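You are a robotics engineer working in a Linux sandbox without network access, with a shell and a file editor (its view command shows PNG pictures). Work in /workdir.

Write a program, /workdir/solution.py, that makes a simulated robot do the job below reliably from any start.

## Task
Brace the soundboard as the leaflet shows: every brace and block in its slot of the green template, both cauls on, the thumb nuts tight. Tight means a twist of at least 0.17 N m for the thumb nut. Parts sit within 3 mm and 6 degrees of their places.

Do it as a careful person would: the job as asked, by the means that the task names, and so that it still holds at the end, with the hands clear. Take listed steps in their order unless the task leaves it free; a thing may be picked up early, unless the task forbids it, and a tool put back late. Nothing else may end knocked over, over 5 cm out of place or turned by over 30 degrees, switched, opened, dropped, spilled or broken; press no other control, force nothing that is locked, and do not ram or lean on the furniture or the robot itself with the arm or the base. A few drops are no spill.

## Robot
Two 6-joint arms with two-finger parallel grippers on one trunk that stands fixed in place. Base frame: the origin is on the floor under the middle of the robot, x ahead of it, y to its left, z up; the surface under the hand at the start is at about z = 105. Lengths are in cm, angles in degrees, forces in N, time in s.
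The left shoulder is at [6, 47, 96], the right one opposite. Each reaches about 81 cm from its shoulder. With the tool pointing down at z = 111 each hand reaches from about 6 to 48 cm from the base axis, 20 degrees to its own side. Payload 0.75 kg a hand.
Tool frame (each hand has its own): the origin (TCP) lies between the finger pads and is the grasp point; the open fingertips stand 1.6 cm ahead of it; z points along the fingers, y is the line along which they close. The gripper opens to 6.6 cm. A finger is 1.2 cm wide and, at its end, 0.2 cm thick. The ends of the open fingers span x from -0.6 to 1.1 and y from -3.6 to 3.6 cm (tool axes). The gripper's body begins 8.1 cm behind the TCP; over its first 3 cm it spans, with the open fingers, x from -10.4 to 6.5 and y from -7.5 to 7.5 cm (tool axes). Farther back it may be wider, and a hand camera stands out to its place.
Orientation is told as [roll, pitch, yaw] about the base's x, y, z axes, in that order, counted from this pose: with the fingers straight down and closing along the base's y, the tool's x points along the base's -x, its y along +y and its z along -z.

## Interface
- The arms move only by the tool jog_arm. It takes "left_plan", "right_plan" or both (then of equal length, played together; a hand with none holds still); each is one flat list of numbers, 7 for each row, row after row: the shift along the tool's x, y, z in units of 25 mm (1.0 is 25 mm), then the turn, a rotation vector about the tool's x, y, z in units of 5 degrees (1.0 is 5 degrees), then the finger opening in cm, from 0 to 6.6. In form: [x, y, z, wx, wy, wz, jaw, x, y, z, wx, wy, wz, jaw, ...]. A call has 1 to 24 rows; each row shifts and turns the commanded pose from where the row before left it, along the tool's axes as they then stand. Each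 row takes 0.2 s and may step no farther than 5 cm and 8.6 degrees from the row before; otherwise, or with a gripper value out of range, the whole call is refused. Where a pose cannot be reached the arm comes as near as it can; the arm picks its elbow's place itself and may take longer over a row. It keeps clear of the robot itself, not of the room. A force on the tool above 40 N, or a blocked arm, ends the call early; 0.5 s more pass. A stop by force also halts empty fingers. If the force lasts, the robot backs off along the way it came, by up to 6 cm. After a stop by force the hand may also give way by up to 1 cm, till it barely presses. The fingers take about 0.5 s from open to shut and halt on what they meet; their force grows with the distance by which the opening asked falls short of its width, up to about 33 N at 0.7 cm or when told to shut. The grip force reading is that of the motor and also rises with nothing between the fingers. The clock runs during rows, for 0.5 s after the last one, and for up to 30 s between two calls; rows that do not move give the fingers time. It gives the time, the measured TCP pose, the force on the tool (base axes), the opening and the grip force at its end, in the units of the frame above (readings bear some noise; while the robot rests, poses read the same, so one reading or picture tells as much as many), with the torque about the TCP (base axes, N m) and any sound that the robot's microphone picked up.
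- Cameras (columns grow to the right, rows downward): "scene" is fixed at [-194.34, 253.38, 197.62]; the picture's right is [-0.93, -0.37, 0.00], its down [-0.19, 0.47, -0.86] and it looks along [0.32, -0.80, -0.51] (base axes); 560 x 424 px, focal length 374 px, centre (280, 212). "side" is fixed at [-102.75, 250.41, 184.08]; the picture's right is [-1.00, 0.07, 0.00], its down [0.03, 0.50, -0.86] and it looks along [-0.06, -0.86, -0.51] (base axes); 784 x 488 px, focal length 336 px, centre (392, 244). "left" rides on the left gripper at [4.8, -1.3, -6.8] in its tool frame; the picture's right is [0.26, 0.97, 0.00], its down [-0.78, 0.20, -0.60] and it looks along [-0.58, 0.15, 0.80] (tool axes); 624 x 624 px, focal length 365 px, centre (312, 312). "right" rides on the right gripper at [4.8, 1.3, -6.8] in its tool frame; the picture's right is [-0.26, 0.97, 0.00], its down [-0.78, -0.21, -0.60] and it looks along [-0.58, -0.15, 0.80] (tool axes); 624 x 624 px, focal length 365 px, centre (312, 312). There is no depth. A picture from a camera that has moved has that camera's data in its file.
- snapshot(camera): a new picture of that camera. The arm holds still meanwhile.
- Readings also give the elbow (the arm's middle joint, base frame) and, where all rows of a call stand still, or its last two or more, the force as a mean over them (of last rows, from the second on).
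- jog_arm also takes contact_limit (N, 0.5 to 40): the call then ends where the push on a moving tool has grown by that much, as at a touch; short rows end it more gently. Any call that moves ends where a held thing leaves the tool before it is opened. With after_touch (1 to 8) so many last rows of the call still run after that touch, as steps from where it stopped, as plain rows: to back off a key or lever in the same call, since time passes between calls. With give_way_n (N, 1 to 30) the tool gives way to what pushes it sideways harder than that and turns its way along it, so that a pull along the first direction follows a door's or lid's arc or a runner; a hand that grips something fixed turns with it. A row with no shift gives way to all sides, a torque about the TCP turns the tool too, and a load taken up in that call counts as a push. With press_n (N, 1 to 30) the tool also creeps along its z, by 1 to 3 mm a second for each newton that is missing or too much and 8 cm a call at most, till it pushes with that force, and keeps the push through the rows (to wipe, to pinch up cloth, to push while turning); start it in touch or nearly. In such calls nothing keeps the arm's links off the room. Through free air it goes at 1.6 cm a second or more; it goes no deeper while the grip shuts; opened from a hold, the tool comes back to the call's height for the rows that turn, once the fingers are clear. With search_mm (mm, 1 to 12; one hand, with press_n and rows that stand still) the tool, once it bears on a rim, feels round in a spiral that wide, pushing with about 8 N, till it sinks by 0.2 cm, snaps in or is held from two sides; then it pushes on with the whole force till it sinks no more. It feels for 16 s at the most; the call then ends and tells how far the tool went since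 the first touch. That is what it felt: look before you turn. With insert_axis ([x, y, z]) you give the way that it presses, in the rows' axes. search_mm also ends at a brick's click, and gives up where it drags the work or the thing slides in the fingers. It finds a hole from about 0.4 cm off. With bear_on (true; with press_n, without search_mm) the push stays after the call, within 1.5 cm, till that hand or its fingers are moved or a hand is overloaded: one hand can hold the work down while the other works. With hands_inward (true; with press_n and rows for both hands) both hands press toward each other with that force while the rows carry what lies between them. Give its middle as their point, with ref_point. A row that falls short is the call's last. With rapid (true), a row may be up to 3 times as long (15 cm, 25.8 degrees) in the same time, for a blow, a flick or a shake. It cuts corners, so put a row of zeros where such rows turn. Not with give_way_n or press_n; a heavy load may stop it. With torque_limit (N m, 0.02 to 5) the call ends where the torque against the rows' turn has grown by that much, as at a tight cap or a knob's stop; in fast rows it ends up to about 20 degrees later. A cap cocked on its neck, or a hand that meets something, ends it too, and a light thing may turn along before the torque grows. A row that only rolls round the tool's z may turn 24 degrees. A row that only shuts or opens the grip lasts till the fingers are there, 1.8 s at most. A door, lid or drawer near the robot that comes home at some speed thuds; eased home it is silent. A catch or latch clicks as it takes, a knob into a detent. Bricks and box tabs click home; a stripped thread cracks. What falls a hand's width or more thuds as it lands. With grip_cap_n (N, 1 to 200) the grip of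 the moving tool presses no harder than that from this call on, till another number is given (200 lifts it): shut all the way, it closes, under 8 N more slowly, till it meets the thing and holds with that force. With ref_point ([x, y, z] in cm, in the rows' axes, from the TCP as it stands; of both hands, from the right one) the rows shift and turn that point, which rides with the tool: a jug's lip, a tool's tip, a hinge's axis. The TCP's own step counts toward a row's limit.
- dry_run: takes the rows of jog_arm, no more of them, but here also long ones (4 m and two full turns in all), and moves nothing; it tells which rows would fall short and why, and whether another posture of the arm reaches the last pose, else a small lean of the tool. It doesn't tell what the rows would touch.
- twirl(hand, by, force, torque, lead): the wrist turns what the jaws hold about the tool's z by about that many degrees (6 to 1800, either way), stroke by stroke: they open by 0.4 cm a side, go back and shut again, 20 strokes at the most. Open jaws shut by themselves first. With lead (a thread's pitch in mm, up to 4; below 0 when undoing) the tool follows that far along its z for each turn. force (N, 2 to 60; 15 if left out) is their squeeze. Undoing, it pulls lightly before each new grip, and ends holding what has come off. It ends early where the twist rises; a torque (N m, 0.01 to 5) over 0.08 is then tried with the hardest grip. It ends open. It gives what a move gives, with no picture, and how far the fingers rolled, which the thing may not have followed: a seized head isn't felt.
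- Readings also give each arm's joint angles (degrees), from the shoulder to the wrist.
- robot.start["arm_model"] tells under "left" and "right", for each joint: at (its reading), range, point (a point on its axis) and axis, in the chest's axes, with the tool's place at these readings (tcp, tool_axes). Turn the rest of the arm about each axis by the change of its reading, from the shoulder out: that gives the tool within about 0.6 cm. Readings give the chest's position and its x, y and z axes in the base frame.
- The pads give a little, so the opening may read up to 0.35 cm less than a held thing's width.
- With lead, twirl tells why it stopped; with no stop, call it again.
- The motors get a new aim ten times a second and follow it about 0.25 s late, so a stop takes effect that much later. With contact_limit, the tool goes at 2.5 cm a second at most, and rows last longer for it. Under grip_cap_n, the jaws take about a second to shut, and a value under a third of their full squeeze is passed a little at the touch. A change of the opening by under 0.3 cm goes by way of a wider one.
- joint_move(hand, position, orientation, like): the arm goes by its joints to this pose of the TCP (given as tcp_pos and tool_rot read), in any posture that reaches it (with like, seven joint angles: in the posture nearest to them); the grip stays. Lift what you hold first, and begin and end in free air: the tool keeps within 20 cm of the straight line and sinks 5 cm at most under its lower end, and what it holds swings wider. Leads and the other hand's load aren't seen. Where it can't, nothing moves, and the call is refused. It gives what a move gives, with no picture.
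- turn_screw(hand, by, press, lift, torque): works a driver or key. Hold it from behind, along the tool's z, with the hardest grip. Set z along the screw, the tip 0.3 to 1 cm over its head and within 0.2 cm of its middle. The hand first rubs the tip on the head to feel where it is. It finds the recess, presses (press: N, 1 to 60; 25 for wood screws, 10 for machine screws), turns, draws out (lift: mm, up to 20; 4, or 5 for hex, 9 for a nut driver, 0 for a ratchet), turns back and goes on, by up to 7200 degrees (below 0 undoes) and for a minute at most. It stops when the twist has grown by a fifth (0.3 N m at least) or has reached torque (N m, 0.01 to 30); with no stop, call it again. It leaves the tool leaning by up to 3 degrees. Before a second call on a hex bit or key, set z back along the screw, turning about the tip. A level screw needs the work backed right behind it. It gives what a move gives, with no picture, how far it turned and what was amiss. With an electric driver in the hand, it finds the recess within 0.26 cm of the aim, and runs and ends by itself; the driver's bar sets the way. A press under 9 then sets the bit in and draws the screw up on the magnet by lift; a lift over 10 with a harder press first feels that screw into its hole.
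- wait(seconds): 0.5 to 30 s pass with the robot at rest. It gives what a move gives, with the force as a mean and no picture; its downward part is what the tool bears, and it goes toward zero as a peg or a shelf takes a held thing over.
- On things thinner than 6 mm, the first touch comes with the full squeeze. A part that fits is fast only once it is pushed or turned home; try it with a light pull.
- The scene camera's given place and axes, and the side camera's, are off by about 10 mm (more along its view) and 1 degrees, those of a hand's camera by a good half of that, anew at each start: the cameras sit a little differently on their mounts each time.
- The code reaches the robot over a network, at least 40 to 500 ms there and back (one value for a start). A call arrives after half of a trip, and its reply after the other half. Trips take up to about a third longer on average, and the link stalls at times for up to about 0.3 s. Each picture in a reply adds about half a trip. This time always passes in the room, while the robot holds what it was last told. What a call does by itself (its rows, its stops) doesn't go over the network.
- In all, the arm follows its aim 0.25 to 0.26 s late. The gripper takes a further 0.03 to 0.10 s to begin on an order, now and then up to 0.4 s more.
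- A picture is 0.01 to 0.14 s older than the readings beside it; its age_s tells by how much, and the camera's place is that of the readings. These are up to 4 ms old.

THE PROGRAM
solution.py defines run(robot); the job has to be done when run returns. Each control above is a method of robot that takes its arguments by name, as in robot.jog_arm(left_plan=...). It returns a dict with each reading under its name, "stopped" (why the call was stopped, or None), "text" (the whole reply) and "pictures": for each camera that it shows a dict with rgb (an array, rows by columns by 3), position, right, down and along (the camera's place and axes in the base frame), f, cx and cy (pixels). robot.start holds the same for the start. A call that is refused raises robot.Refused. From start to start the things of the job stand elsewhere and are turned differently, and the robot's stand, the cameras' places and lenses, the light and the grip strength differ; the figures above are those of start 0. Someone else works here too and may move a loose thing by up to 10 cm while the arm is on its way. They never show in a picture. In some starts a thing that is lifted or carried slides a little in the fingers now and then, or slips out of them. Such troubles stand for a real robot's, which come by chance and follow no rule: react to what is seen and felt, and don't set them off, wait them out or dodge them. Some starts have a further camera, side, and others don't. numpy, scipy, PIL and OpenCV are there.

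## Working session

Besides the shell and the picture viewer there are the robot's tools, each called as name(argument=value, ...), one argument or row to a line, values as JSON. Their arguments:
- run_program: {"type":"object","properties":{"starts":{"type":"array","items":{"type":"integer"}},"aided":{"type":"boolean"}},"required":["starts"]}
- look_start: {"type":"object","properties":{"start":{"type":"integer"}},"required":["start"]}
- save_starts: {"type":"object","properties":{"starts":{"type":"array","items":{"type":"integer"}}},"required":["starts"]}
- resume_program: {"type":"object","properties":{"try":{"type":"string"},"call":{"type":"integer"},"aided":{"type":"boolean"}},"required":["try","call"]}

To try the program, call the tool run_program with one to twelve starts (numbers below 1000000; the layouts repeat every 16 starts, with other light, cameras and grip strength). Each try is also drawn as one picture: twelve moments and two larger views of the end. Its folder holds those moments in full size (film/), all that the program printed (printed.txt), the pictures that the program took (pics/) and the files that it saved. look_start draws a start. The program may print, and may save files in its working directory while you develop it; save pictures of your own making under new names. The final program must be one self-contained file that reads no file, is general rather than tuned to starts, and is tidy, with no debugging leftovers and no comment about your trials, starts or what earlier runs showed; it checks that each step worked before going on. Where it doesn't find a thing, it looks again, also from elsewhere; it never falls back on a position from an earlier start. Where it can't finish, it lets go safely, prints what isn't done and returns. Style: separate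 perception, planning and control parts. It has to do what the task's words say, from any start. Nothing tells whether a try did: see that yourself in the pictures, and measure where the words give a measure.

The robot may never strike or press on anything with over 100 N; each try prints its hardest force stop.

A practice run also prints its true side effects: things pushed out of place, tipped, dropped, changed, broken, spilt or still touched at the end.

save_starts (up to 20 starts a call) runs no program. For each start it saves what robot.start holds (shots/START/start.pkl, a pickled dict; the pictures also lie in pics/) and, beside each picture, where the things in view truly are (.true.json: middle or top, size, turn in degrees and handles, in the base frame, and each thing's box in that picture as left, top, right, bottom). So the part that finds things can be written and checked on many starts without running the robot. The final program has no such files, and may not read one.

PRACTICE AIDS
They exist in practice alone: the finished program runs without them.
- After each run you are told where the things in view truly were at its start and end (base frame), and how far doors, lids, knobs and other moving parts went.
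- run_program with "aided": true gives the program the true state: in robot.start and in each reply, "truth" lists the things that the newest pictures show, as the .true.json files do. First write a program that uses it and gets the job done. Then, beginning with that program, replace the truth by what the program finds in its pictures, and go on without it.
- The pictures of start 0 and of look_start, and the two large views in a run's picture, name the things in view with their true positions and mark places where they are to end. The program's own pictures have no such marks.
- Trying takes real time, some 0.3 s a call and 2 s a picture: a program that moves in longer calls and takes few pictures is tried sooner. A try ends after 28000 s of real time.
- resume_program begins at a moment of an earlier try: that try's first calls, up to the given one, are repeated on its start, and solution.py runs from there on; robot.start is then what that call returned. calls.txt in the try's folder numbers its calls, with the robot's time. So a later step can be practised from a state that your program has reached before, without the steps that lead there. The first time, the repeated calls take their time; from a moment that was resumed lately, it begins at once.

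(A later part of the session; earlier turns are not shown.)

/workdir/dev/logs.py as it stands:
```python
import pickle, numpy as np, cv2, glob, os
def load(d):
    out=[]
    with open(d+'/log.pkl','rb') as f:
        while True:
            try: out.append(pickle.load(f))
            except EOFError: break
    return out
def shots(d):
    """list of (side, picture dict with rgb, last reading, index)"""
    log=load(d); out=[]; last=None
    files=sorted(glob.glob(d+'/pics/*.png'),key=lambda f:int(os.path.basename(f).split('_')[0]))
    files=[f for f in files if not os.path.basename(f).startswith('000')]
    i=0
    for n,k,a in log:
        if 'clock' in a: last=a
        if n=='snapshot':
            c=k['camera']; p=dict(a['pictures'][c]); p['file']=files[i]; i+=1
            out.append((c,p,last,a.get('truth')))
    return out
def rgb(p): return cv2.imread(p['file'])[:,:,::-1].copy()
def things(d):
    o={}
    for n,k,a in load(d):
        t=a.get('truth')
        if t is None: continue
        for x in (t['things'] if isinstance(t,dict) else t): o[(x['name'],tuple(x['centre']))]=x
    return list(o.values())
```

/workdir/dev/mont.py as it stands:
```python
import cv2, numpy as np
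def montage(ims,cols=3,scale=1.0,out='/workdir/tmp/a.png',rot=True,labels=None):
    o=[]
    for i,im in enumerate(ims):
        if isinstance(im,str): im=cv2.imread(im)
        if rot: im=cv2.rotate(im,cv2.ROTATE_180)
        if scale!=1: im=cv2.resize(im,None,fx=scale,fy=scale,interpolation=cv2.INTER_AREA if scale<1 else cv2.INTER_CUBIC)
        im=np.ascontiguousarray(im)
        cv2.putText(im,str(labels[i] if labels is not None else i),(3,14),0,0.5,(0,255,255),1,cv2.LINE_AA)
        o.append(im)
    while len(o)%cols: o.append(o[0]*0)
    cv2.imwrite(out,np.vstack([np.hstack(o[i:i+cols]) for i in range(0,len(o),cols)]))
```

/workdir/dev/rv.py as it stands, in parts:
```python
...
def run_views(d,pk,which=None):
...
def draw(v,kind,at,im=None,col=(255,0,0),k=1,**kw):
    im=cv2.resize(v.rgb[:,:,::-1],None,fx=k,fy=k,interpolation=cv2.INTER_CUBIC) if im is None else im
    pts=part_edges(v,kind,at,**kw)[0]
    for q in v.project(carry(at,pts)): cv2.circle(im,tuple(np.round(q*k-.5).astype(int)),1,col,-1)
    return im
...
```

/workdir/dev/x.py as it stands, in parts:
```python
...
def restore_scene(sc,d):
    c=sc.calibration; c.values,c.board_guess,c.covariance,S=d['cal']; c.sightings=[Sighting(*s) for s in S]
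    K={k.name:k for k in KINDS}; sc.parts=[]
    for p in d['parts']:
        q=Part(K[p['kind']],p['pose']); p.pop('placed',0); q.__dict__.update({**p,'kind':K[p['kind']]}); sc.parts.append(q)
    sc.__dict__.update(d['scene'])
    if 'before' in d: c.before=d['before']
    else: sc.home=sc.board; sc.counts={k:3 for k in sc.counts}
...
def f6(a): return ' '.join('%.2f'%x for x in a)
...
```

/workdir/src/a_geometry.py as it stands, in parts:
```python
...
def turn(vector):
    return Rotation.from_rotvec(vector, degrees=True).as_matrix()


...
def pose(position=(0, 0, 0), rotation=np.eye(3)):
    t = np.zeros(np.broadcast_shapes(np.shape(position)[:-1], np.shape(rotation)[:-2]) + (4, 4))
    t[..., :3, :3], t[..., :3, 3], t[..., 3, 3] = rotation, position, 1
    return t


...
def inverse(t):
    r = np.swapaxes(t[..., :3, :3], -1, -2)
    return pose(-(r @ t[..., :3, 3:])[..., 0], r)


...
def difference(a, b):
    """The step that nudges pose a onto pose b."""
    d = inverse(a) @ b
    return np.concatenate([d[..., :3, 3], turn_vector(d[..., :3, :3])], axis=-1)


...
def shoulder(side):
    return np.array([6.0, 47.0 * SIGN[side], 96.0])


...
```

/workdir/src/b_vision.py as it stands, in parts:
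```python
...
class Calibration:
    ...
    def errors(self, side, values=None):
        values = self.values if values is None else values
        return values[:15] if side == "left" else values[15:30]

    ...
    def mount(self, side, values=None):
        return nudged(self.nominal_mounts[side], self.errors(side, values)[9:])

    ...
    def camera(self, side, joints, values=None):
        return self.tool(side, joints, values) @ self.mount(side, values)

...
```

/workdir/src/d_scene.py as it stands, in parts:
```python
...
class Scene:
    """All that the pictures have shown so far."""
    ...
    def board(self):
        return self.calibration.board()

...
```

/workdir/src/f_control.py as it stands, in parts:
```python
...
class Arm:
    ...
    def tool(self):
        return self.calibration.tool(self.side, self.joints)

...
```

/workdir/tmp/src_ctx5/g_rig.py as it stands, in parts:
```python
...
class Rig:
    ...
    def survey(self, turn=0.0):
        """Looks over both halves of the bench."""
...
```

```bash
cd /workdir && awk '/DUMP p0/{f=1} f' runs/030_start32/notes.txt | grep -v "pic " | head -75 | cut -c1-140
```

```text
DUMP p0 call 80 clock 170.0
  board 0.01 -0.04 0.03 0.09 -0.02 -0.03 
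  board None None
  votes -1.00
 carry upper cross brace 47.70 38.37 80.80 l(u0 l0) t 180.6
  board None None
  track ('-0.11 0.01 0.02', '0.05 0.00 0.04', '0.90')
  pick miss 0.00 -0.04 0.08 gap 0.79 after 0.03 -0.02 0.13
  board None None
  hold [-0.16 -0.02 -0.04 0.10 -0.08 -0.09 | 0.75] [-0.31 -0.01 -0.03 0.42 -0.38 -0.13 | 0.77]
   hover -0.03 -0.10 -0.34
   sway (0.25, 0.3, 0) 0.6
   work35 0.18 0.11 0.77 -0.05 -0.03 -0.23 [ 2.8 -3.4  4.4] T 83.0/0
   mesh (0.3, 0.3, 0.4) 0.18 0.11 0.77
   work28 0.14 0.07 0.60 0.25 -0.01 -0.12 [ 7.4 -6.7 12.7] T 82.3/3
   mesh (0.3, 0.3, 0.4) 0.14 0.07 0.60
   work28 0.06 -0.05 0.41 -0.13 0.07 -0.21 [ 1.  -1.3  6.6] T 82.3/2
   mesh (0.3, 0.3, 0.4) 0.06 -0.05 0.41
   work28 0.06 0.06 0.34 0.25 0.10 -0.01 [-2.4  3.4 10.2] T 82.3/2
   mesh (0.4, 0.4, 1.0) 0.06 0.06 0.34
   work28 0.12 0.04 0.30 0.09 0.06 -0.50 [-7.5  6.8  8.1] T 82.3/2
   mesh (0.2, 0.2, 1.6) 0.06 -0.02 0.30
   work28 0.12 0.07 0.29 0.17 0.08 -0.21 [ 4.9 -5.3 13.3] T 82.3/2
   mesh (0.55, 0.55, 0.8) 0.06 0.09 0.29
   work28 0.11 0.10 0.29 0.47 0.09 -0.30 [ 4.4 -5.1 10.8] T 82.3/2
   mesh (0.3, 0.3, 0.4) 0.05 0.02 0.29
   work28 0.12 0.07 0.27 0.16 -0.01 -0.11 [-1.   1.9 11. ] T 82.3/2
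   mesh (0.4, 0.4, 1.0) 0.07 0.05 0.27
   work28 0.13 0.07 0.23 0.24 0.18 -0.30 [-5.7  7.   9.1] T 82.3/1
   mesh (0.2, 0.2, 1.6) 0.06 0.02 0.23
   work28 0.11 0.09 0.21 0.17 0.07 -0.31 [-3.2  3.7 10.1] T 82.3/1
  board -0.02 0.01 0.01 0.02 -0.03 -0.02 
  inplace 1 0.14 0.10 0.31 -1.46 -1.80 0.05 rise 0.71 doubt 0.08 a 1.00
  confirm 0.71 TRUE foot 82.3 tilt 2
  board -0.13 0.02 -0.01 0.12 0.06 0.01 
  inplace 2 0.20 0.09 0.27 -1.31 -1.66 0.20 rise 0.64 doubt 0.03 a 0.95
  confirm 0.64 TRUE foot 82.3 tilt 2
  board -0.03 -0.01 0.00 0.01 0.06 -0.01 
  track ('-0.04 0.10 0.48', '0.03 0.01 0.06', '0.94')
  votes 1.00
 carry upper cross brace 45.90 6.10 83.30 r(u4 l20) t 303.3
  board -0.03 0.05 0.01 0.07 0.18 0.14 
  track ('0.52 0.01 0.02', '0.10 0.00 0.05', '0.93')
  pick miss 0.09 0.08 -0.01 gap 0.76 after 0.15 0.24 0.00
  board -0.00 -0.07 -0.05 -0.36 -0.02 0.07 
  hold [-0.05 0.01 0.17 -0.43 -0.76 0.11 | 0.85] [0.11 0.02 0.14 -0.27 -1.73 -0.10 | 0.97]
   hover 0.12 -0.08 -0.38
   sway (0.25, 0.3, 0) 0.6
   work35 -0.13 -0.02 0.77 0.07 -0.14 -0.24 [-3.9 -5.8  1.8] T 82.9/1
   mesh (0.3, 0.3, 0.4) -0.13 -0.02 0.77
   work28 0.04 -0.25 0.33 -0.31 -0.43 0.01 [8.5 9.6 8.1] T 82.7/1
   mesh (0.3, 0.3, 0.4) 0.04 -0.25 0.33
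   work28 0.02 -0.20 0.30 -0.31 -0.13 -0.07 [7.  9.3 9.1] T 82.7/0
   mesh (0.4, 0.4, 1.0) 0.02 -0.20 0.30
   work28 -0.06 -0.33 0.14 -0.21 -0.25 0.08 [0.4 1.2 8.5] T 82.3/2
   mesh (0.3, 0.3, 0.4) -0.07 -0.13 0.14
   work28 -0.05 -0.13 0.24 -0.02 -0.14 -0.08 [ 2.1  0.2 10.7] T 82.3/3
   mesh (0.4, 0.4, 1.0) -0.05 -0.13 0.24
   work28 -0.06 -0.35 0.31 -0.29 0.26 0.04 [2.4 0.  8.1] T 82.3/3
   mesh (0.2, 0.2, 1.6) -0.01 -0.22 0.31
   work28 -0.03 -0.41 0.26 -0.31 -0.22 0.02 [-0.6  0.1  8.7] T 82.3/3
   mesh (0.55, 0.55, 0.8) -0.03 -0.19 0.26
   work28 -0.07 -0.35 0.33 -0.30 -0.04 0.02 [5.9 7.4 9.2] T 82.3/3
   mesh (0.3, 0.3, 0.4) -0.04 -0.16 0.33
   work28 -0.03 -0.26 0.28 -0.29 0.16 0.04 [6.9 8.5 6.9] T 82.3/3
   mesh (0.4, 0.4, 1.0) 0.01 -0.10 0.28
   work28 0.05 -0.28 0.28 -0.48 0.05 0.01 [1.  0.4 8.7] T 82.3/3
   mesh (0.2, 0.2, 1.6) 0.04 -0.17 0.28
   work28 0.06 -0.32 0.25 -0.40 -0.14 -0.13 [1.1 2.7 9.2] T 82.3/3
   mesh (0.55, 0.55, 0.8) 0.02 -0.15 0.25
   work28 -0.03 -0.31 0.31 -0.39 0.05 0.07 [ 5.   4.8 12.5] T 82.3/3
  board -0.00 -0.01 0.06 0.11 0.07 0.02 
  inplace 1 -0.10 0.04 0.28 -0.46 -0.04 -0.20 rise 0.29 doubt 0.07 a 0.41
  confirm inf TRUE foot 82.3 tilt 3
  board 0.04 -0.01 -0.02 -0.00 -0.08 -0.06 
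```

```bash
cd /workdir && awk '/DUMP p1/{f=1} f' runs/030_start35/notes.txt | grep -vE "pic |sway" | head -50 | cut -c1-130; echo; for s in 39 41; do grep -E "carry|sway|work|mesh" runs/030_start$s/notes.txt | awk '/carry/{printf "\n%s %s: ",$2,$3} /sway/{f=$NF} /mesh/{f="M"} /work(3|2)/{printf "[%s|%s %s z%s]",f,$2,$3,$4} /work16/{printf "p%s ",$4}' | cut -c1-200 | grep "\["; done
```

```text
DUMP p1 call 122 clock 230.2
  board None None
 carry long tone bar 62.25 39.65 80.65 l(u0 l15) t 237.3
  board None None
  track ('-0.55 -0.02 -0.14', '0.04 0.00 0.08', '0.84')
  pick miss 0.02 -0.00 -0.02 gap 0.68 after 0.07 0.01 0.04
  board -0.01 -0.02 -0.01 0.07 -0.08 0.24 
  hold [0.12 0.02 0.29 -0.08 -0.11 0.03 | 0.84] [0.42 0.06 0.54 0.06 -1.05 0.27 | 0.91]
   work7 0.04 0.10 -0.00 0.50 0.06 0.21 [ 2.5 -4.5 11.3] T 82.7/1
   hover 0.07 -0.03 -0.14
   work35 -0.17 -0.03 0.22 0.12 0.58 0.29 [-1.6  2.3  7.1] T 82.5/0
   work16 -0.18 -0.04 0.22 0.23 0.19 0.22 [-6.  10.3  7.6] T 82.5/1
   work16 -0.16 -0.06 0.22 0.42 0.10 0.27 [-3.1  6.  10.4] T 82.5/1
   work16 -0.10 -0.03 0.23 0.99 -0.11 0.60 [  8.5 -10.3   2.1] T 82.5/2
  board -0.02 -0.01 0.01 0.07 -0.08 0.24 
  hold [-0.11 0.03 0.21 -0.08 1.29 0.55 | 0.81] [0.06 0.04 0.27 0.02 3.51 0.26 | 0.97]
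   work7 -0.01 0.02 0.26 0.37 0.16 0.42 [ 0.   0.1 12.8] T 82.7/0
   hover 0.07 -0.00 -0.08
   work35 -0.02 0.05 0.18 0.18 0.21 0.12 [-0.3  2.   8.6] T 82.5/1
   work16 -0.08 0.02 0.19 0.30 0.03 0.17 [-2.   2.9  8.7] T 82.5/1
   work16 -0.08 0.03 0.19 0.39 -0.18 0.13 [-3.3  6.2 11.2] T 82.5/1
   work16 0.03 0.03 0.21 0.58 -0.29 0.49 [-1.4  3.1  0. ] T 82.5/1
  board 0.01 -0.09 -0.02 0.02 -0.03 0.23 
  hold [-0.04 -0.01 0.20 0.06 0.72 0.28 | 0.87] [0.02 0.01 0.26 0.72 2.40 0.04 | 0.96]
   work7 0.06 0.20 0.18 0.35 -0.10 -0.01 [-4.6  5.9  8.1] T 82.7/1
   hover 0.06 -0.16 -0.18
   work35 0.01 0.09 0.22 0.16 0.24 0.22 [-6.4  9.4  8.8] T 82.5/0
   work16 -0.08 0.07 0.19 0.36 0.04 0.16 [-8.6 11.2  7.8] T 82.5/0
   work16 -0.06 0.00 0.19 0.54 -0.08 0.42 [ 0.4  0.5 13.3] T 82.5/1
   work16 0.03 0.03 0.20 0.75 -0.37 0.36 [ 1.  -1.4  1.7] T 82.5/1
  board -0.01 -0.03 0.01 -0.04 -0.10 0.21 
  hold [0.06 0.01 0.23 -0.01 -0.16 -0.15 | 0.96] [0.21 0.01 0.26 0.04 0.15 -0.18 | 0.93]
   work7 0.05 0.25 0.24 0.44 0.14 -0.10 [ 3.5 -4.5 11.9] T 82.7/1
   hover 0.04 -0.00 0.01
   work35 -0.05 0.26 0.31 0.26 0.58 -0.29 [-1.5  2.   9.3] T 82.7/1
   hover 0.05 0.08 -0.12
   work35 0.09 -0.05 0.33 0.35 -0.34 0.43 [-3.6  5.8  6.7] T 82.7/0
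   hover 0.04 0.11 0.10
   work35 0.07 0.36 0.30 0.16 0.48 -0.37 [ 1.3 -2.2 10.3] T 82.7/0
SETBACK Setback("the long tone bar didn't go into its place") 360.7 
DUMP s1 call 174 clock 360.7
  board 0.01 0.04 -0.00 0.13 -0.10 -0.06 
  hold [0.24 0.01 0.30 -0.07 -0.94 -0.34 | 0.90] [0.32 0.01 0.36 0.02 -1.15 -0.35 | 0.93]
   work7 -0.09 0.13 0.25 0.41 0.19 -0.02 [ 1.2 -0.7 10.7] T 82.7/1
  board 0.10 0.15 0.01 -0.08 0.07 -0.09 rough
  board -0.01 -0.09 -0.08 0.02 -0.12 0.08 
  track ('-0.24 -0.10 -0.13', '0.02 0.01 0.08', '0.98')
 carry long tone bar 40.18 4.35 83.35 l(u2 l10) t 376.1
  board -0.02 -0.03 -0.05 0.15 -0.13 -0.01 
  track ('-0.12 0.00 0.05', '0.04 0.00 0.06', '0.94')

lower cross: [0.6|-0.01 0.00 z-0.03]
upper cross: [0.6|0.09 -0.14 z0.78][M|0.13 -0.09 z0.04]
long tone: [0.6|0.09 -0.01 z-0.01]
short tone: [0.6|-0.07 -0.01 z-0.00]
shoulder bar: [0.6|-0.08 0.17 z-0.04]
finger brace: [0.6|-0.09 -0.02 z0.03]p0.02 
finger brace: [0.6|0.13 0.07 z-0.08]
short brace: [0.6|0.13 0.02 z0.03]p0.08 p0.06 p0.07 [0.6|0.15 0.02 z0.03]p0.05 
short brace: [0.6|0.05 -0.02 z-0.03]
short brace: [0.6|0.15 -0.11 z0.33][0.1|0.10 0.15 z-0.05]
short brace: [0.6|0.12 0.05 z-0.17]
neck block: [0.6|-0.14 0.04 z0.32][0.1|0.16 0.11 z0.34][0.6|-0.13 -0.12 z0.28][0.6|0.07 -0.15 z-0.01]
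tail block: [0.6|-0.15 0.26 z0.36][0.1|-0.02 -0.09 z0.02]p-0.04 
caul 54.21: [0.6|-0.03 0.03 z1.73]p0.45 p0.07 
caul 52.10: [0.6|-0.14 -0.00 z2.73][0.1|-0.03 0.17 z2.67][0.6|-0.06 0.05 z2.70][0.6|-0.15 0.02 z2.69][0.1|0.16 -0.14 z2.66][0.6|-0.08 -0.06 z2.68][0.6|-0.14 -0.11 z2.71][0.1|0.10 -0.05 z2.67][0.6|-0.0
caul 52.20: [0.6|-0.16 -0.09 z2.75][0.1|0.06 0.02 z2.68][0.6|-0.12 0.03 z2.70][0.6|-0.17 0.00 z2.71][0.1|0.10 -0.05 z2.67][0.6|-0.16 -0.13 z2.71][0.6|-0.13 -0.11 z2.73][0.1|-0.01 -0.04 z2.69][0.6|-0.1
caul 52.27: [0.6|-0.12 -0.11 z2.70][0.1|-0.03 0.06 z2.68][0.6|-0.16 -0.08 z2.71][0.6|-0.13 -0.06 z2.72][0.1|0.11 0.03 z2.67][0.6|-0.15 -0.03 z2.71][0.6|-0.17 -0.02 z2.71][0.1|0.06 0.08 z2.69][0.6|-0.1
caul 51.98: [0.6|-0.24 -0.08 z2.75][0.1|0.11 -0.04 z2.69][0.6|-0.09 -0.20 z2.71][0.6|-0.04 -0.07 z2.72][0.1|0.14 0.05 z2.68][0.6|-0.10 -0.05 z2.74][0.6|-0.15 -0.03 z2.75][0.1|0.01 0.07 z2.68][0.6|-0.1
caul 51.69: [0.6|0.38 0.01 z2.27]p1.65 p0.99 p0.38 p0.11 
thumb nut: [0.6|-0.00 -0.11 z0.60]
thumb nut: [0.6|0.00 0.12 z0.65]
lower cross: [0.6|0.08 -0.00 z-0.06]
upper cross: [0.6|0.08 -0.03 z0.93][M|0.16 -0.04 z0.72][M|0.03 -0.06 z0.45][M|-0.04 0.04 z0.14][M|0.07 0.03 z-0.01]
long tone: [0.6|-0.01 0.04 z-0.06]
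short tone: [0.6|0.13 -0.04 z-0.07]
shoulder bar: [0.6|-0.01 0.05 z0.04]p0.10 p-0.15 
finger brace: [0.6|0.14 0.00 z-0.06]
finger brace: [0.6|0.06 -0.14 z-0.00]
short brace: [0.6|-0.14 0.03 z-0.07]
short brace: [0.6|0.02 -0.02 z-0.01]
short brace: [0.6|-0.11 0.03 z0.33][0.1|0.24 -0.01 z0.34][0.6|0.05 -0.01 z0.02]p0.02 
short brace: [0.6|0.15 0.11 z-0.09]
short brace: [0.6|-0.15 -0.02 z-0.09]
neck block: [0.6|0.02 0.01 z-0.03]
tail block: [0.6|-0.19 -0.01 z-0.04]
caul 48.20: [0.6|-0.01 0.14 z1.73]p0.04 
caul 44.54: [0.6|-0.07 -0.17 z1.59]p0.55 p0.05 
thumb nut: [0.6|0.02 0.24 z1.21][0.1|0.09 -0.07 z0.63]
thumb nut: [0.6|0.01 -0.06 z0.60]
thumb nut: [0.6|0.11 0.08 z1.18][0.1|-0.25 -0.01 z0.58]
thumb nut: [0.6|0.08 0.09 z0.53]
```

```bash
cd /workdir/dev && cat > t_tr.py <<'E'
import sys
from logs import *
L=load('../runs/'+sys.argv[1]); name=sys.argv[2]; a,b=int(sys.argv[3]),int(sys.argv[4]); last=None
for i in range(a,min(b,len(L))):
    n,k,r=L[i]
    t=[x for x in r.get('truth') or [] if name in x['name']]
    s=' '.join('%s y%d t%d %s'%(x['centre'],x['yaw'],x['tilt'],x['foot_top_z']) for x in t)
    if s!=last: print(i,n[:4],s)
    last=s
E
python t_tr.py 030_start35 'long tone' 122 150; python t_tr.py 030_start35 'long tone' 198 205;  ls ../runs/030_start35/pics | sed -n 38,60p | tr '\n' ' '; grep -n "pic 1[23][0-9]" ../runs/030_start35/notes.txt | head; awk '/DUMP p2/{f=1} f' ../runs/030_start35/notes.txt | grep -E "carry|track|hold|pick|work7|work35" | head -14 | cut -c1-130
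```

```text
122 snap [62.3, 39.7, 80.6] y174 t0 [80.0, 81.3]
130 jog_ [62.3, 39.8, 80.6] y174 t0 [80.0, 81.3]
131 jog_ [62.3, 39.7, 82.1] y174 t0 [81.4, 82.7]
132 jog_ [42.6, 1.2, 84.7] y157 t0 [84.0, 85.4]
134 jog_ [42.7, 1.0, 84.1] y158 t0 [83.4, 84.7]
135 jog_ [42.7, 0.8, 83.3] y158 t1 [82.7, 84.0]
136 jog_ [43.0, 1.5, 83.7] y158 t0 [83.0, 84.3]
137 jog_ [43.2, 1.3, 83.3] y158 t0 [82.6, 84.0]
138 jog_ [43.2, 1.4, 83.2] y158 t0 [82.5, 83.9]
139 jog_ [43.2, 1.4, 83.2] y158 t1 [82.5, 83.9]
141 jog_ [43.2, 1.4, 83.2] y158 t2 [82.5, 84.0]
142 jog_ [43.0, 1.4, 84.5] y158 t5 [83.1, 85.8]
144 jog_ [42.8, 0.9, 83.9] y157 t2 [83.1, 84.8]
145 jog_ [42.9, 0.9, 83.3] y158 t0 [82.7, 84.0]
146 jog_ [43.1, 1.5, 83.7] y157 t0 [83.0, 84.4]
147 jog_ [43.3, 1.3, 83.2] y157 t1 [82.5, 83.9]
148 jog_ [43.2, 1.4, 83.2] y158 t1 [82.5, 83.9]
198 jog_ [43.3, 1.3, 83.3] y158 t1 [82.5, 84.0]
199 jog_ [43.3, 1.3, 82.9] y158 t0 [82.3, 83.6]
050_left.png 052_left.json 052_left.png 056_right.json 056_right.png 075_right.json 075_right.png 080_left.json 080_left.png 084_left.json 084_left.png 091_left.json 091_left.png 104_left.json 104_left.png 106_left.json 106_left.png 109_left.json 109_left.png 111_left.json 111_left.png 119_left.json 119_left.png 98:  pic 122
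103:  pic 125
106:  pic 127
110:  pic 133
 carry short tone bar 72.47 29.28 80.65 l(u2 l40) t 408.2
  track ('-0.00 0.14 -0.09', '0.14 0.01 0.10', '0.51')
  pick miss 0.11 -0.05 0.00 gap 0.71 after 0.14 0.01 0.01
  hold [0.26 -0.02 0.26 -0.12 -0.02 0.41 | 0.69] [-0.01 0.05 0.46 -0.28 1.63 -0.37 | 0.77]
   work7 -0.15 0.04 -0.07 0.29 -0.05 0.73 [ 0.7 -1.2  8.8] T 82.7/0
   work35 -0.43 0.22 0.38 0.31 0.68 0.00 [0.3 0.  6.9] T 82.7/0
   work35 -0.18 -0.05 0.34 0.51 0.01 0.76 [ 1.3 -3.2  9.2] T 82.7/0
   work35 -0.35 0.07 0.38 0.02 0.79 -0.32 [-1.9  2.3  8.2] T 82.6/1
  hold [-0.00 0.00 -0.02 -0.08 0.25 0.09 | 0.68] [-0.28 0.05 0.11 0.04 1.48 -0.46 | 0.80]
   work7 -0.12 -0.04 -0.02 0.14 0.05 0.38 [ 1.4 -1.5  6.8] T 82.7/0
   work35 -0.25 0.15 0.38 0.22 0.81 -0.01 [-0.9  1.   8.1] T 82.7/0
   work35 -0.03 0.19 0.34 0.51 -0.14 0.27 [ 0.2 -1.5  8.2] T 82.7/1
   work35 -0.24 0.14 0.35 0.37 0.52 -0.16 [-2.3  3.5  7.4] T 82.7/0
  hold [-0.03 0.00 0.00 -0.06 0.03 -0.06 | 0.67] [-0.26 0.03 0.09 -0.20 0.70 -0.38 | 0.85]
```

```bash
cd /workdir && cat > dev/t_hz.py <<'E'
import sys,re
for d in sys.argv[1:]:
    print('==',d); cur=None; out=[]
    for l in open('/workdir/runs/'+d+'/notes.txt'):
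        if l.startswith(' carry'):
            m=re.match(r' carry (\D+) (\S+) (\S+) (\S+) (.*) t ',l); cur=dict(n=m[1][:9],x=float(m[2]),y=float(m[3]),g=m[5].split('>')[0])
        elif cur and l.startswith('  track') and '(' in l: cur['tr']=l.split("'")[1].split()[0]
        elif cur and l.startswith('  hold') and 'h' not in cur:
            f=re.findall(r'\[(.*?) \| (.*?)\]',l)
            if len(f)==2:
                u=f[1] if float(f[1][1])>float(f[0][1])+.15 else f[0]; cur['h']=[float(x) for x in u[0].split()]; cur['s']=[float(x) for x in f[1][0].split()]
        elif cur and 'work7' in l and 'h' in cur:
            e=float(l.split()[3])-(0.35 if d<'030' and float(l.split()[3])>.18 and 0 else 0)
            out.append('%-9s %3.0f %3.0f %-14s tr%5s vis x%5.2f z%5.2f (%5.2f %5.2f) total %5.2f'%(cur['n'],cur['x'],cur['y'],cur['g'],cur.get('tr'),cur['h'][0],cur['h'][2],cur['s'][0],cur['s'][2],cur['h'][2]-e)); cur=None
    print('\n'.join(out))
E
python dev/t_hz.py 030_start35 030_start39 030_start41 030_start32; cd dev; python - <<'E'
from rv import *
for s,p in ((35,'survey'),(35,'p1'),(39,'p1'),(41,'p1'),(32,'p0')):
    sc=Scene(); restore_scene(sc,pickle.load(open('../runs/030_start%d/%s.pkl'%(s,p),'rb'))); c=sc.calibration
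    print(s,f6(c.errors('left')),'| sd',f6(np.sqrt(np.diag(c.covariance))[[1,2,4,8,11]]),sc.counts['left','fingers'],sc.counts['left','board'])
E
```

```text
== 030_start35
lower cro  48  20 l(u-2 l20)     tr 0.59 vis x 0.00 z 0.24 ( 0.10  0.24) total  0.14
upper cro  47  25 l(u0 l15)      tr 0.43 vis x-0.10 z 0.39 (-0.33  0.41) total  0.27
long tone  62  40 l(u0 l15)      tr-0.55 vis x 0.12 z 0.29 ( 0.42  0.54) total  0.29
long tone  40   4 l(u2 l10)      tr-0.12 vis x 0.07 z 0.08 ( 0.11  0.06) total  0.02
short ton  72  29 l(u2 l40)      tr-0.00 vis x 0.26 z 0.26 (-0.01  0.46) total  0.33
== 030_start39
lower cro  56  28 l(u0 l15)      tr 0.20 vis x-0.00 z 0.05 (-0.06  0.10) total  0.07
upper cro  73  49 l(u0 l30)      tr 0.45 vis x-0.00 z 0.19 (-0.26  0.22) total  0.25
long tone  46  45 l(u0 l5)       tr 0.21 vis x-0.00 z 0.13 (-0.14  0.15) total  0.12
short ton  45  34 l(u0 l10)      tr-0.10 vis x 0.05 z 0.09 ( 0.12  0.09) total  0.07
shoulder   49  37 l(u0 l10)      tr-0.16 vis x-0.00 z 0.12 ( 0.00  0.15) total  0.17
shoulder   39  -1 r(u0 l10)      tr 0.05 vis x-0.00 z 0.12 (-0.20  0.12) total  0.17
finger br  58  56 l(u0 l30)      tr 0.03 vis x-0.03 z 0.09 (-0.04  0.13) total  0.18
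finger br  76  41 l(u0 l35)      tr 0.00 vis x 0.03 z 0.12 ( 0.07  0.24) total  0.27
finger br  41  -3 r(u0 l15)      tr 0.01 vis x 0.10 z-0.00 ( 0.11  0.08) total  0.00
short bra  66  32 l(u0 l30)      tr 0.07 vis x-0.10 z 0.04 (-0.11  0.10) total  0.11
short bra  43  56 l(u0 l0)       tr-0.00 vis x-0.03 z-0.01 (-0.03 -0.03) total  0.16
short bra  66 -42 r(u0 l20)      tr-0.01 vis x 0.26 z-0.23 ( 0.26 -0.23) total -0.07
short bra  64 -49 r(u0 l10)      tr 0.01 vis x 0.18 z-0.24 ( 0.18 -0.24) total -0.23
neck bloc  73 -28 r(u0 l40)      tr 0.01 vis x 0.03 z 0.00 ( 0.02  0.00) total -0.11
tail bloc  36 -33 r(u0 l15)      tr-0.01 vis x 0.09 z-0.01 ( 0.11  0.02) total -0.07
tail bloc  38   5 l(u0 l5)       tr-0.06 vis x 0.00 z-0.01 ( 0.05  0.01) total -0.05
caul       52 -25 r(u4 l10)      tr 0.08 vis x 0.34 z 0.09 ( 0.59  0.10) total  0.03
caul       52 -35 r(u4 l5)       tr-0.47 vis x 0.13 z 0.06 ( 0.30  0.08) total  0.06
caul       52 -35 r(u4 l15)      tr-0.39 vis x 0.32 z 0.06 ( 0.57  0.08) total  0.02
caul       52 -35 r(u4 l20)      tr-0.21 vis x 0.17 z 0.11 ( 0.40  0.12) total  0.05
== 030_start41
lower cro  48  34 l(u0 l5)       tr 0.12 vis x-0.00 z 0.06 ( 0.00  0.14) total  0.07
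long tone  45  49 l(u0 l0)       tr-0.02 vis x 0.01 z 0.04 ( 0.01  0.04) total  0.01
short ton  41  57 l(u0 l0)       tr-0.01 vis x 0.02 z 0.01 (-0.00  0.01) total  0.00
shoulder   47  42 l(u4 l30)      tr-0.12 vis x 0.02 z 0.04 (-0.08  0.17) total  0.20
finger br  34  51 l(u0 l15)      tr-0.01 vis x 0.01 z-0.00 ( 0.02  0.00) total  0.02
finger br  64  39 l(u0 l10)      tr 0.01 vis x-0.05 z-0.02 (-0.06 -0.05) total  0.04
short bra  64  48 l(u0 l15)      tr-0.04 vis x 0.02 z 0.01 (-0.01  0.02) total  0.03
short bra  40 -42 r(u0 l20)      tr-0.22 vis x-0.01 z-0.02 (-0.01 -0.02) total  0.07
short bra  59 -48 r(u0 l10)      tr-0.04 vis x-0.03 z 0.09 (-0.03  0.08) total  0.07
short bra  70  45 l(u0 l35)      tr 0.07 vis x-0.09 z 0.18 (-0.09  0.18) total  0.00
short bra  53  48 l(u0 l15)      tr 0.04 vis x 0.18 z-0.19 ( 0.18 -0.19) total  0.03
short bra  40  -4 r(u0 l10)      tr 0.17 vis x-0.23 z-0.20 (-0.23 -0.20) total  0.05
neck bloc  40 -35 r(u0 l5)       tr-0.01 vis x 0.19 z 0.06 ( 0.20  0.06) total  0.06
tail bloc  57 -34 r(u0 l10)      tr 0.02 vis x-0.11 z 0.04 (-0.12  0.05) total -0.05
tail bloc  36  -1 l(u0 l10)      tr-0.02 vis x-0.09 z-0.03 (-0.02 -0.01) total -0.07
== 030_start32
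lower cro  47  35 l(u0 l5)       tr-0.09 vis x-0.05 z 0.02 (-0.05  0.01) total  0.02Traceback (most recent call last):
  File "<stdin>", line 1, in <module>
  File "/workdir/dev/rv.py", line 5, in <module>
    _c=os.getcwd(); os.chdir('/workdir/tmp'); exec(open('/workdir/dev/x.py').read()); os.chdir(_c)
                                              ~~~~^^^^^^^^^^^^^^^^^^^^^^^^^^^^^^^^^^
  File "<string>", line 3, in <module>
ModuleNotFoundError: No module named 'explib'
```

```bash
cd /workdir/dev && python t_tr.py 030_start39 'caul' 456 480 | cut -c1-150 | head -16; python t_tr.py 030_start39 'caul' 715 731 | cut -c1-150 | tail -8;  awk '/DUMP p13/{f=1} f' ../runs/030_start39/notes.txt | grep -E "carry|track|hold|pick|board [-0-9]|pic " | head -22 | cut -c1-130; python - <<'E'
import sys; sys.path.insert(0,'/workdir/dev')
from rv import *
for s,p in ((35,'survey'),(35,'p1'),(39,'p1'),(41,'p1'),(32,'p0')):
    sc=Scene(); restore_scene(sc,pickle.load(open('../runs/030_start%d/%s.pkl'%(s,p),'rb'))); c=sc.calibration
    print(s,f6(c.errors('left')),'| sd',f6(np.sqrt(np.diag(c.covariance))[[1,2,4,8,11]]),sc.counts['left','fingers'],sc.counts['left','board'])
E
```

```text
456 snap [52.2, -24.3, 80.7] y-1 t0 [80.0, 81.4] [49.5, 0.0, 84.6] y0 t0 [83.9, 85.3]
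464 jog_ [52.1, -24.3, 82.0] y-1 t0 [81.2, 82.8] [49.5, 0.0, 84.6] y0 t0 [83.9, 85.3]
465 jog_ [49.6, -12.1, 88.3] y0 t0 [87.6, 89.0] [49.5, 0.0, 84.6] y0 t0 [83.9, 85.3]
466 snap [49.6, -12.2, 88.3] y0 t0 [87.5, 89.0] [49.5, 0.0, 84.6] y0 t0 [83.9, 85.3]
467 jog_ [50.0, -12.3, 87.5] y0 t1 [86.8, 88.2] [49.5, 0.0, 84.6] y0 t0 [83.9, 85.3]
468 jog_ [50.2, -12.3, 87.2] y1 t1 [86.5, 88.0] [49.5, 0.0, 84.6] y0 t0 [83.9, 85.3]
469 jog_ [50.2, -12.3, 87.2] y0 t1 [86.5, 87.9] [49.5, 0.0, 84.6] y0 t0 [83.9, 85.3]
470 jog_ [50.1, -12.3, 87.6] y0 t1 [86.7, 88.4] [49.5, 0.0, 84.6] y0 t0 [83.9, 85.3]
471 jog_ [50.2, -12.4, 87.2] y0 t1 [86.5, 87.9] [49.5, 0.0, 84.6] y0 t0 [83.9, 85.3]
472 jog_ [50.1, -12.5, 87.2] y0 t1 [86.5, 87.9] [49.5, 0.0, 84.6] y0 t0 [83.9, 85.3]
473 jog_ [50.1, -12.3, 87.5] y0 t0 [86.7, 88.3] [49.5, 0.0, 84.6] y0 t0 [83.9, 85.3]
474 jog_ [50.1, -12.3, 87.2] y1 t0 [86.5, 88.0] [49.5, 0.0, 84.6] y0 t0 [83.9, 85.3]
475 jog_ [50.1, -12.4, 87.2] y0 t1 [86.5, 87.9] [49.5, 0.0, 84.6] y0 t0 [83.9, 85.3]
476 jog_ [50.0, -12.4, 88.1] y0 t0 [87.2, 88.9] [49.5, 0.0, 84.6] y0 t0 [83.9, 85.3]
477 snap [50.0, -12.4, 88.1] y1 t0 [87.2, 88.9] [49.5, 0.0, 84.6] y0 t0 [83.9, 85.3]
478 jog_ [50.3, -12.4, 87.3] y0 t1 [86.5, 88.2] [49.5, 0.0, 84.6] y0 t0 [83.9, 85.3]
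720 jog_ [49.6, -12.4, 87.0] y-180 t1 [86.3, 87.8] [49.5, 0.0, 84.6] y0 t0 [83.9, 85.3]
721 jog_ [49.6, -12.4, 86.7] y-180 t1 [86.0, 87.5] [49.5, 0.0, 84.6] y0 t0 [83.9, 85.3]
722 jog_ [49.6, -12.4, 86.1] y-180 t1 [85.4, 86.9] [49.5, 0.0, 84.6] y0 t0 [83.9, 85.3]
723 jog_ [49.6, -12.3, 85.5] y-180 t1 [84.7, 86.3] [49.5, 0.0, 84.6] y0 t0 [83.9, 85.3]
724 jog_ [49.6, -12.3, 84.9] y-180 t1 [84.1, 85.7] [49.5, 0.0, 84.6] y0 t0 [83.9, 85.3]
725 jog_ [49.6, -12.4, 84.6] y-180 t0 [83.9, 85.4] [49.5, 0.0, 84.6] y0 t0 [83.9, 85.3]
726 jog_ [49.6, -12.3, 84.7] y-180 t0 [83.9, 85.4] [49.5, 0.0, 84.6] y0 t0 [83.9, 85.3]
727 jog_ [49.6, -12.3, 84.6] y-180 t0 [83.9, 85.3] [49.5, 0.0, 84.6] y0 t0 [83.9, 85.3]
  board -0.00 0.06 -0.04 0.07 0.02 -0.00 
  pic 458
 carry caul 52.10 -24.96 80.70 r(u4 l10) t 898.4
  pic 460
  track ('0.08 -0.06 0.00', '0.06 0.00 0.03', '0.94')
  pick miss -0.03 0.04 -0.12 gap 2.09 after -0.03 0.04 -0.08
  board -0.05 -0.01 0.02 -0.10 0.12 0.08 
  pic 466
  hold [0.34 -0.01 0.09 0.47 0.19 0.02 | 0.96] [0.59 -0.00 0.10 0.77 0.40 0.07 | 0.96]
  board -0.01 0.01 -0.01 0.01 -0.00 0.09 
  pic 477
  hold [0.27 -0.00 0.01 0.29 -0.05 0.09 | 0.93] [0.50 -0.01 0.03 0.27 0.12 0.13 | 0.93]
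  board 0.04 0.00 -0.02 -0.03 -0.13 -0.08 
  pic 488
  hold [0.11 0.01 0.02 0.10 0.13 -0.08 | 0.98] [0.18 0.00 0.03 0.12 0.18 -0.07 | 0.97]
  board 0.04 0.01 -0.02 0.03 -0.19 -0.03 
  pic 499
  hold [0.05 -0.00 0.03 0.04 0.24 0.04 | 0.97] [0.12 -0.01 0.04 0.03 0.28 0.05 | 0.98]
  pic 511
  hold [0.09 0.00 0.01 0.00 -0.07 0.01 | 0.95] [0.16 0.00 0.01 -0.17 0.02 0.05 | 0.97]
  board 0.03 -0.04 0.03 -0.08 -0.01 0.04 rough
  pic 517
35 -0.97 -0.29 -0.27 3.65 0.45 -0.53 -0.10 0.31 -0.13 0.47 0.14 0.93 0.65 0.43 -0.07 | sd 0.21 0.28 0.18 0.13 0.02 2 5
35 -0.92 -0.47 -0.09 3.51 0.38 -0.54 -0.08 0.30 -0.19 0.47 0.16 0.94 0.74 0.33 -0.09 | sd 0.12 0.16 0.10 0.08 0.02 2 11
39 -0.34 -0.11 -0.19 2.81 0.34 -0.15 0.48 -0.04 -0.07 -0.68 0.57 0.82 -0.09 -0.27 0.25 | sd 0.13 0.15 0.07 0.07 0.02 2 9
41 0.21 0.19 -0.58 -1.16 0.51 0.00 -0.23 -0.02 -0.11 -0.24 0.37 0.05 -0.58 0.07 -0.07 | sd 0.10 0.12 0.08 0.06 0.02 2 11
32 -0.49 0.36 -0.40 1.52 3.67 -2.01 0.40 -0.15 -0.01 0.30 0.14 -0.27 0.21 0.06 -0.12 | sd 0.10 0.12 0.08 0.06 0.02 2 10
```

```bash
cd /workdir/dev && cat > t_hold.py <<'E'
import sys; sys.path.insert(0,'/workdir/dev')
from rv import *
def held(run,pk):
    d=pickle.load(open(run+'/'+pk+'.pkl','rb')); sc,V=run_views(run,pk,[len(d['views'])-1]); v=V[0]
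    i,g,hold=d['loads'][v.side]; return sc,v,sc.parts[i],g,hold
ims=[]
for run,pk in (('../runs/030_start39','s1'),('../runs/030_start35','s2')):
    sc,v,p,g,hold=held(run,pk); at=v.tool@hold
    print(p.kind.name,f6(difference(inverse(g['held']),hold)),v.file)
    ims+= [v.rgb[:,:,::-1].copy(),draw(v,p.kind,at)]
montage(ims,2,0.9)
E
python t_hold.py
```

```text
caul 0.79 -0.01 0.06 0.91 0.40 0.07 ../runs/030_start39/pics/554_right.png
short tone bar -0.12 0.00 0.50 -0.41 1.60 0.35 ../runs/030_start35/pics/299_left.png
```

View /workdir/tmp/a.png

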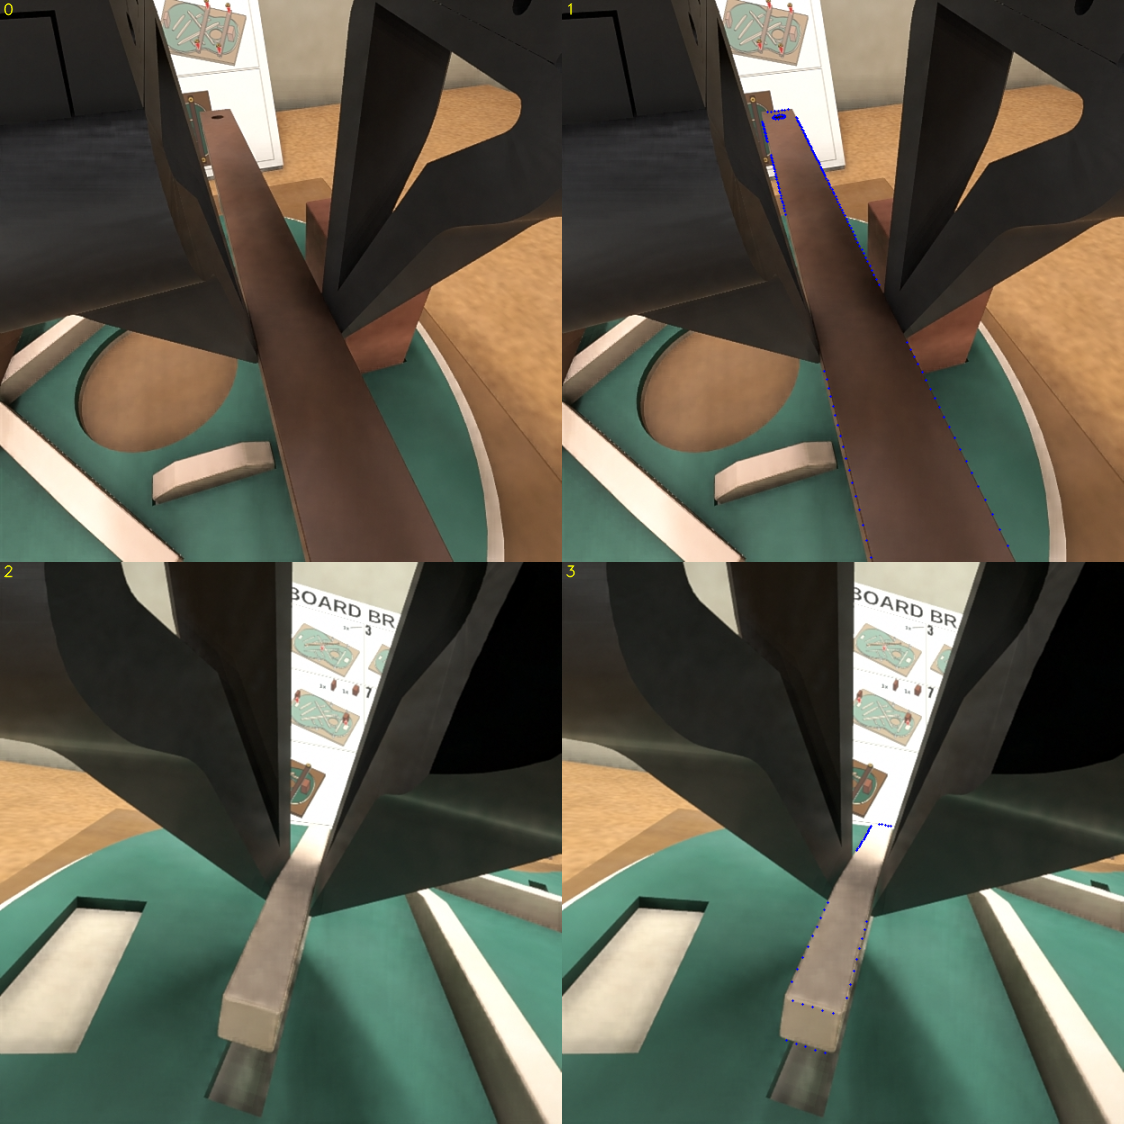

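```bash
cd /workdir/dev && cat > t_tilt.py <<'E'
import sys; sys.path.insert(0,'/workdir/dev')
from rv import *
from scipy.optimize import least_squares
for run in ('030_start35','030_start39','030_start41','030_start32','029_start22','029_start18','029_start16','029_start24'):
    L=load('../runs/'+run); r=L[0][2]
    sc=Scene(); restore_scene(sc,pickle.load(open('../runs/%s/survey.pkl'%run,'rb'))); c=sc.calibration
    def res(x,mode):
        v=x[:33]; out=[v[:30]/np.r_[c.SPREAD,c.SPREAD],x[33:]/0.7]
        for s in c.sightings:
            W=np.linalg.inv(np.linalg.cholesky(s.covariance+(c.BOARD_NOISE if s.on_board else c.FINGER_NOISE)))
            if s.on_board:
                t=x[33:35] if s.side=='left' or mode==1 else x[35:37]
                T=pose(shoulder(s.side),turn(np.r_[t,0]*(mode>0)))@pose(-shoulder(s.side))
                m=inverse(c.board(v))@T@c.camera(s.side,s.joints,v)
            else: m=c.mount(s.side,v)
            out.append(W@difference(s.camera,m))
        return np.concatenate(out)
    o=[]
    for mode in (0,1,2):
        f=least_squares(res,np.r_[c.values,0,0,0,0],args=(mode,)); sd=np.sqrt(np.diag(np.linalg.inv(f.jac.T@f.jac)))
        o.append('chi %.0f '%(2*f.cost)+(f6(f.x[33:33+2*mode])+' sd %.2f %.2f'%tuple(sd[33:35]) if mode else ''))
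    print(run,len(c.sightings),np.round(r['chest axes'],4)[2].tolist(),r['chest position'],' | '.join(o))
E
python t_tilt.py
```

```text
030_start35 14 [0.0, 0.0, 1.0] [-0.01, -0.01, 96.02] chi 32  | chi 26 -0.18 0.27 sd 0.11 0.12 | chi 23 -0.15 0.42 0.22 -0.22 sd 0.37 0.38
030_start39 14 [0.0, 0.0, 1.0] [-0.01, -0.01, 96.0] chi 23  | chi 17 -0.17 0.14 sd 0.10 0.12 | chi 17 -0.19 0.12 -0.02 -0.03 sd 0.28 0.32
030_start41 14 [0.0, 0.0, 1.0] [0.01, -0.01, 95.99] chi 19  | chi 18 -0.09 0.02 sd 0.11 0.13 | chi 17 0.17 0.32 -0.27 0.08 sd 0.23 0.27
030_start32 14 [0.0, 0.0, 1.0] [0.01, -0.01, 96.0] chi 22  | chi 18 0.14 -0.14 sd 0.11 0.13 | chi 18 0.12 -0.16 0.01 -0.01 sd 0.23 0.28
029_start22 14 [0.0, 0.0, 1.0] [0.01, 0.01, 96.0] chi 17  | chi 9 0.21 -0.12 sd 0.11 0.13 | chi 9 0.21 -0.12 0.17 -0.08 sd 0.18 0.23
029_start18 14 [0.0, 0.0, 1.0] [0.01, 0.01, 96.01] chi 27  | chi 22 0.19 0.16 sd 0.11 0.12 | chi 22 0.06 -0.00 0.07 0.30 sd 0.37 0.40
029_start16 14 [0.0, 0.0, 1.0] [0.0, 0.0, 95.99] chi 20  | chi 16 0.02 -0.22 sd 0.12 0.13 | chi 16 0.02 -0.23 -0.14 -0.05 sd 0.25 0.29
029_start24 14 [0.0, 0.0, 1.0] [-0.01, -0.02, 96.01] chi 22  | chi 17 -0.06 -0.29 sd 0.11 0.13 | chi 17 0.06 -0.15 -0.21 -0.17 sd 0.24 0.30
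```

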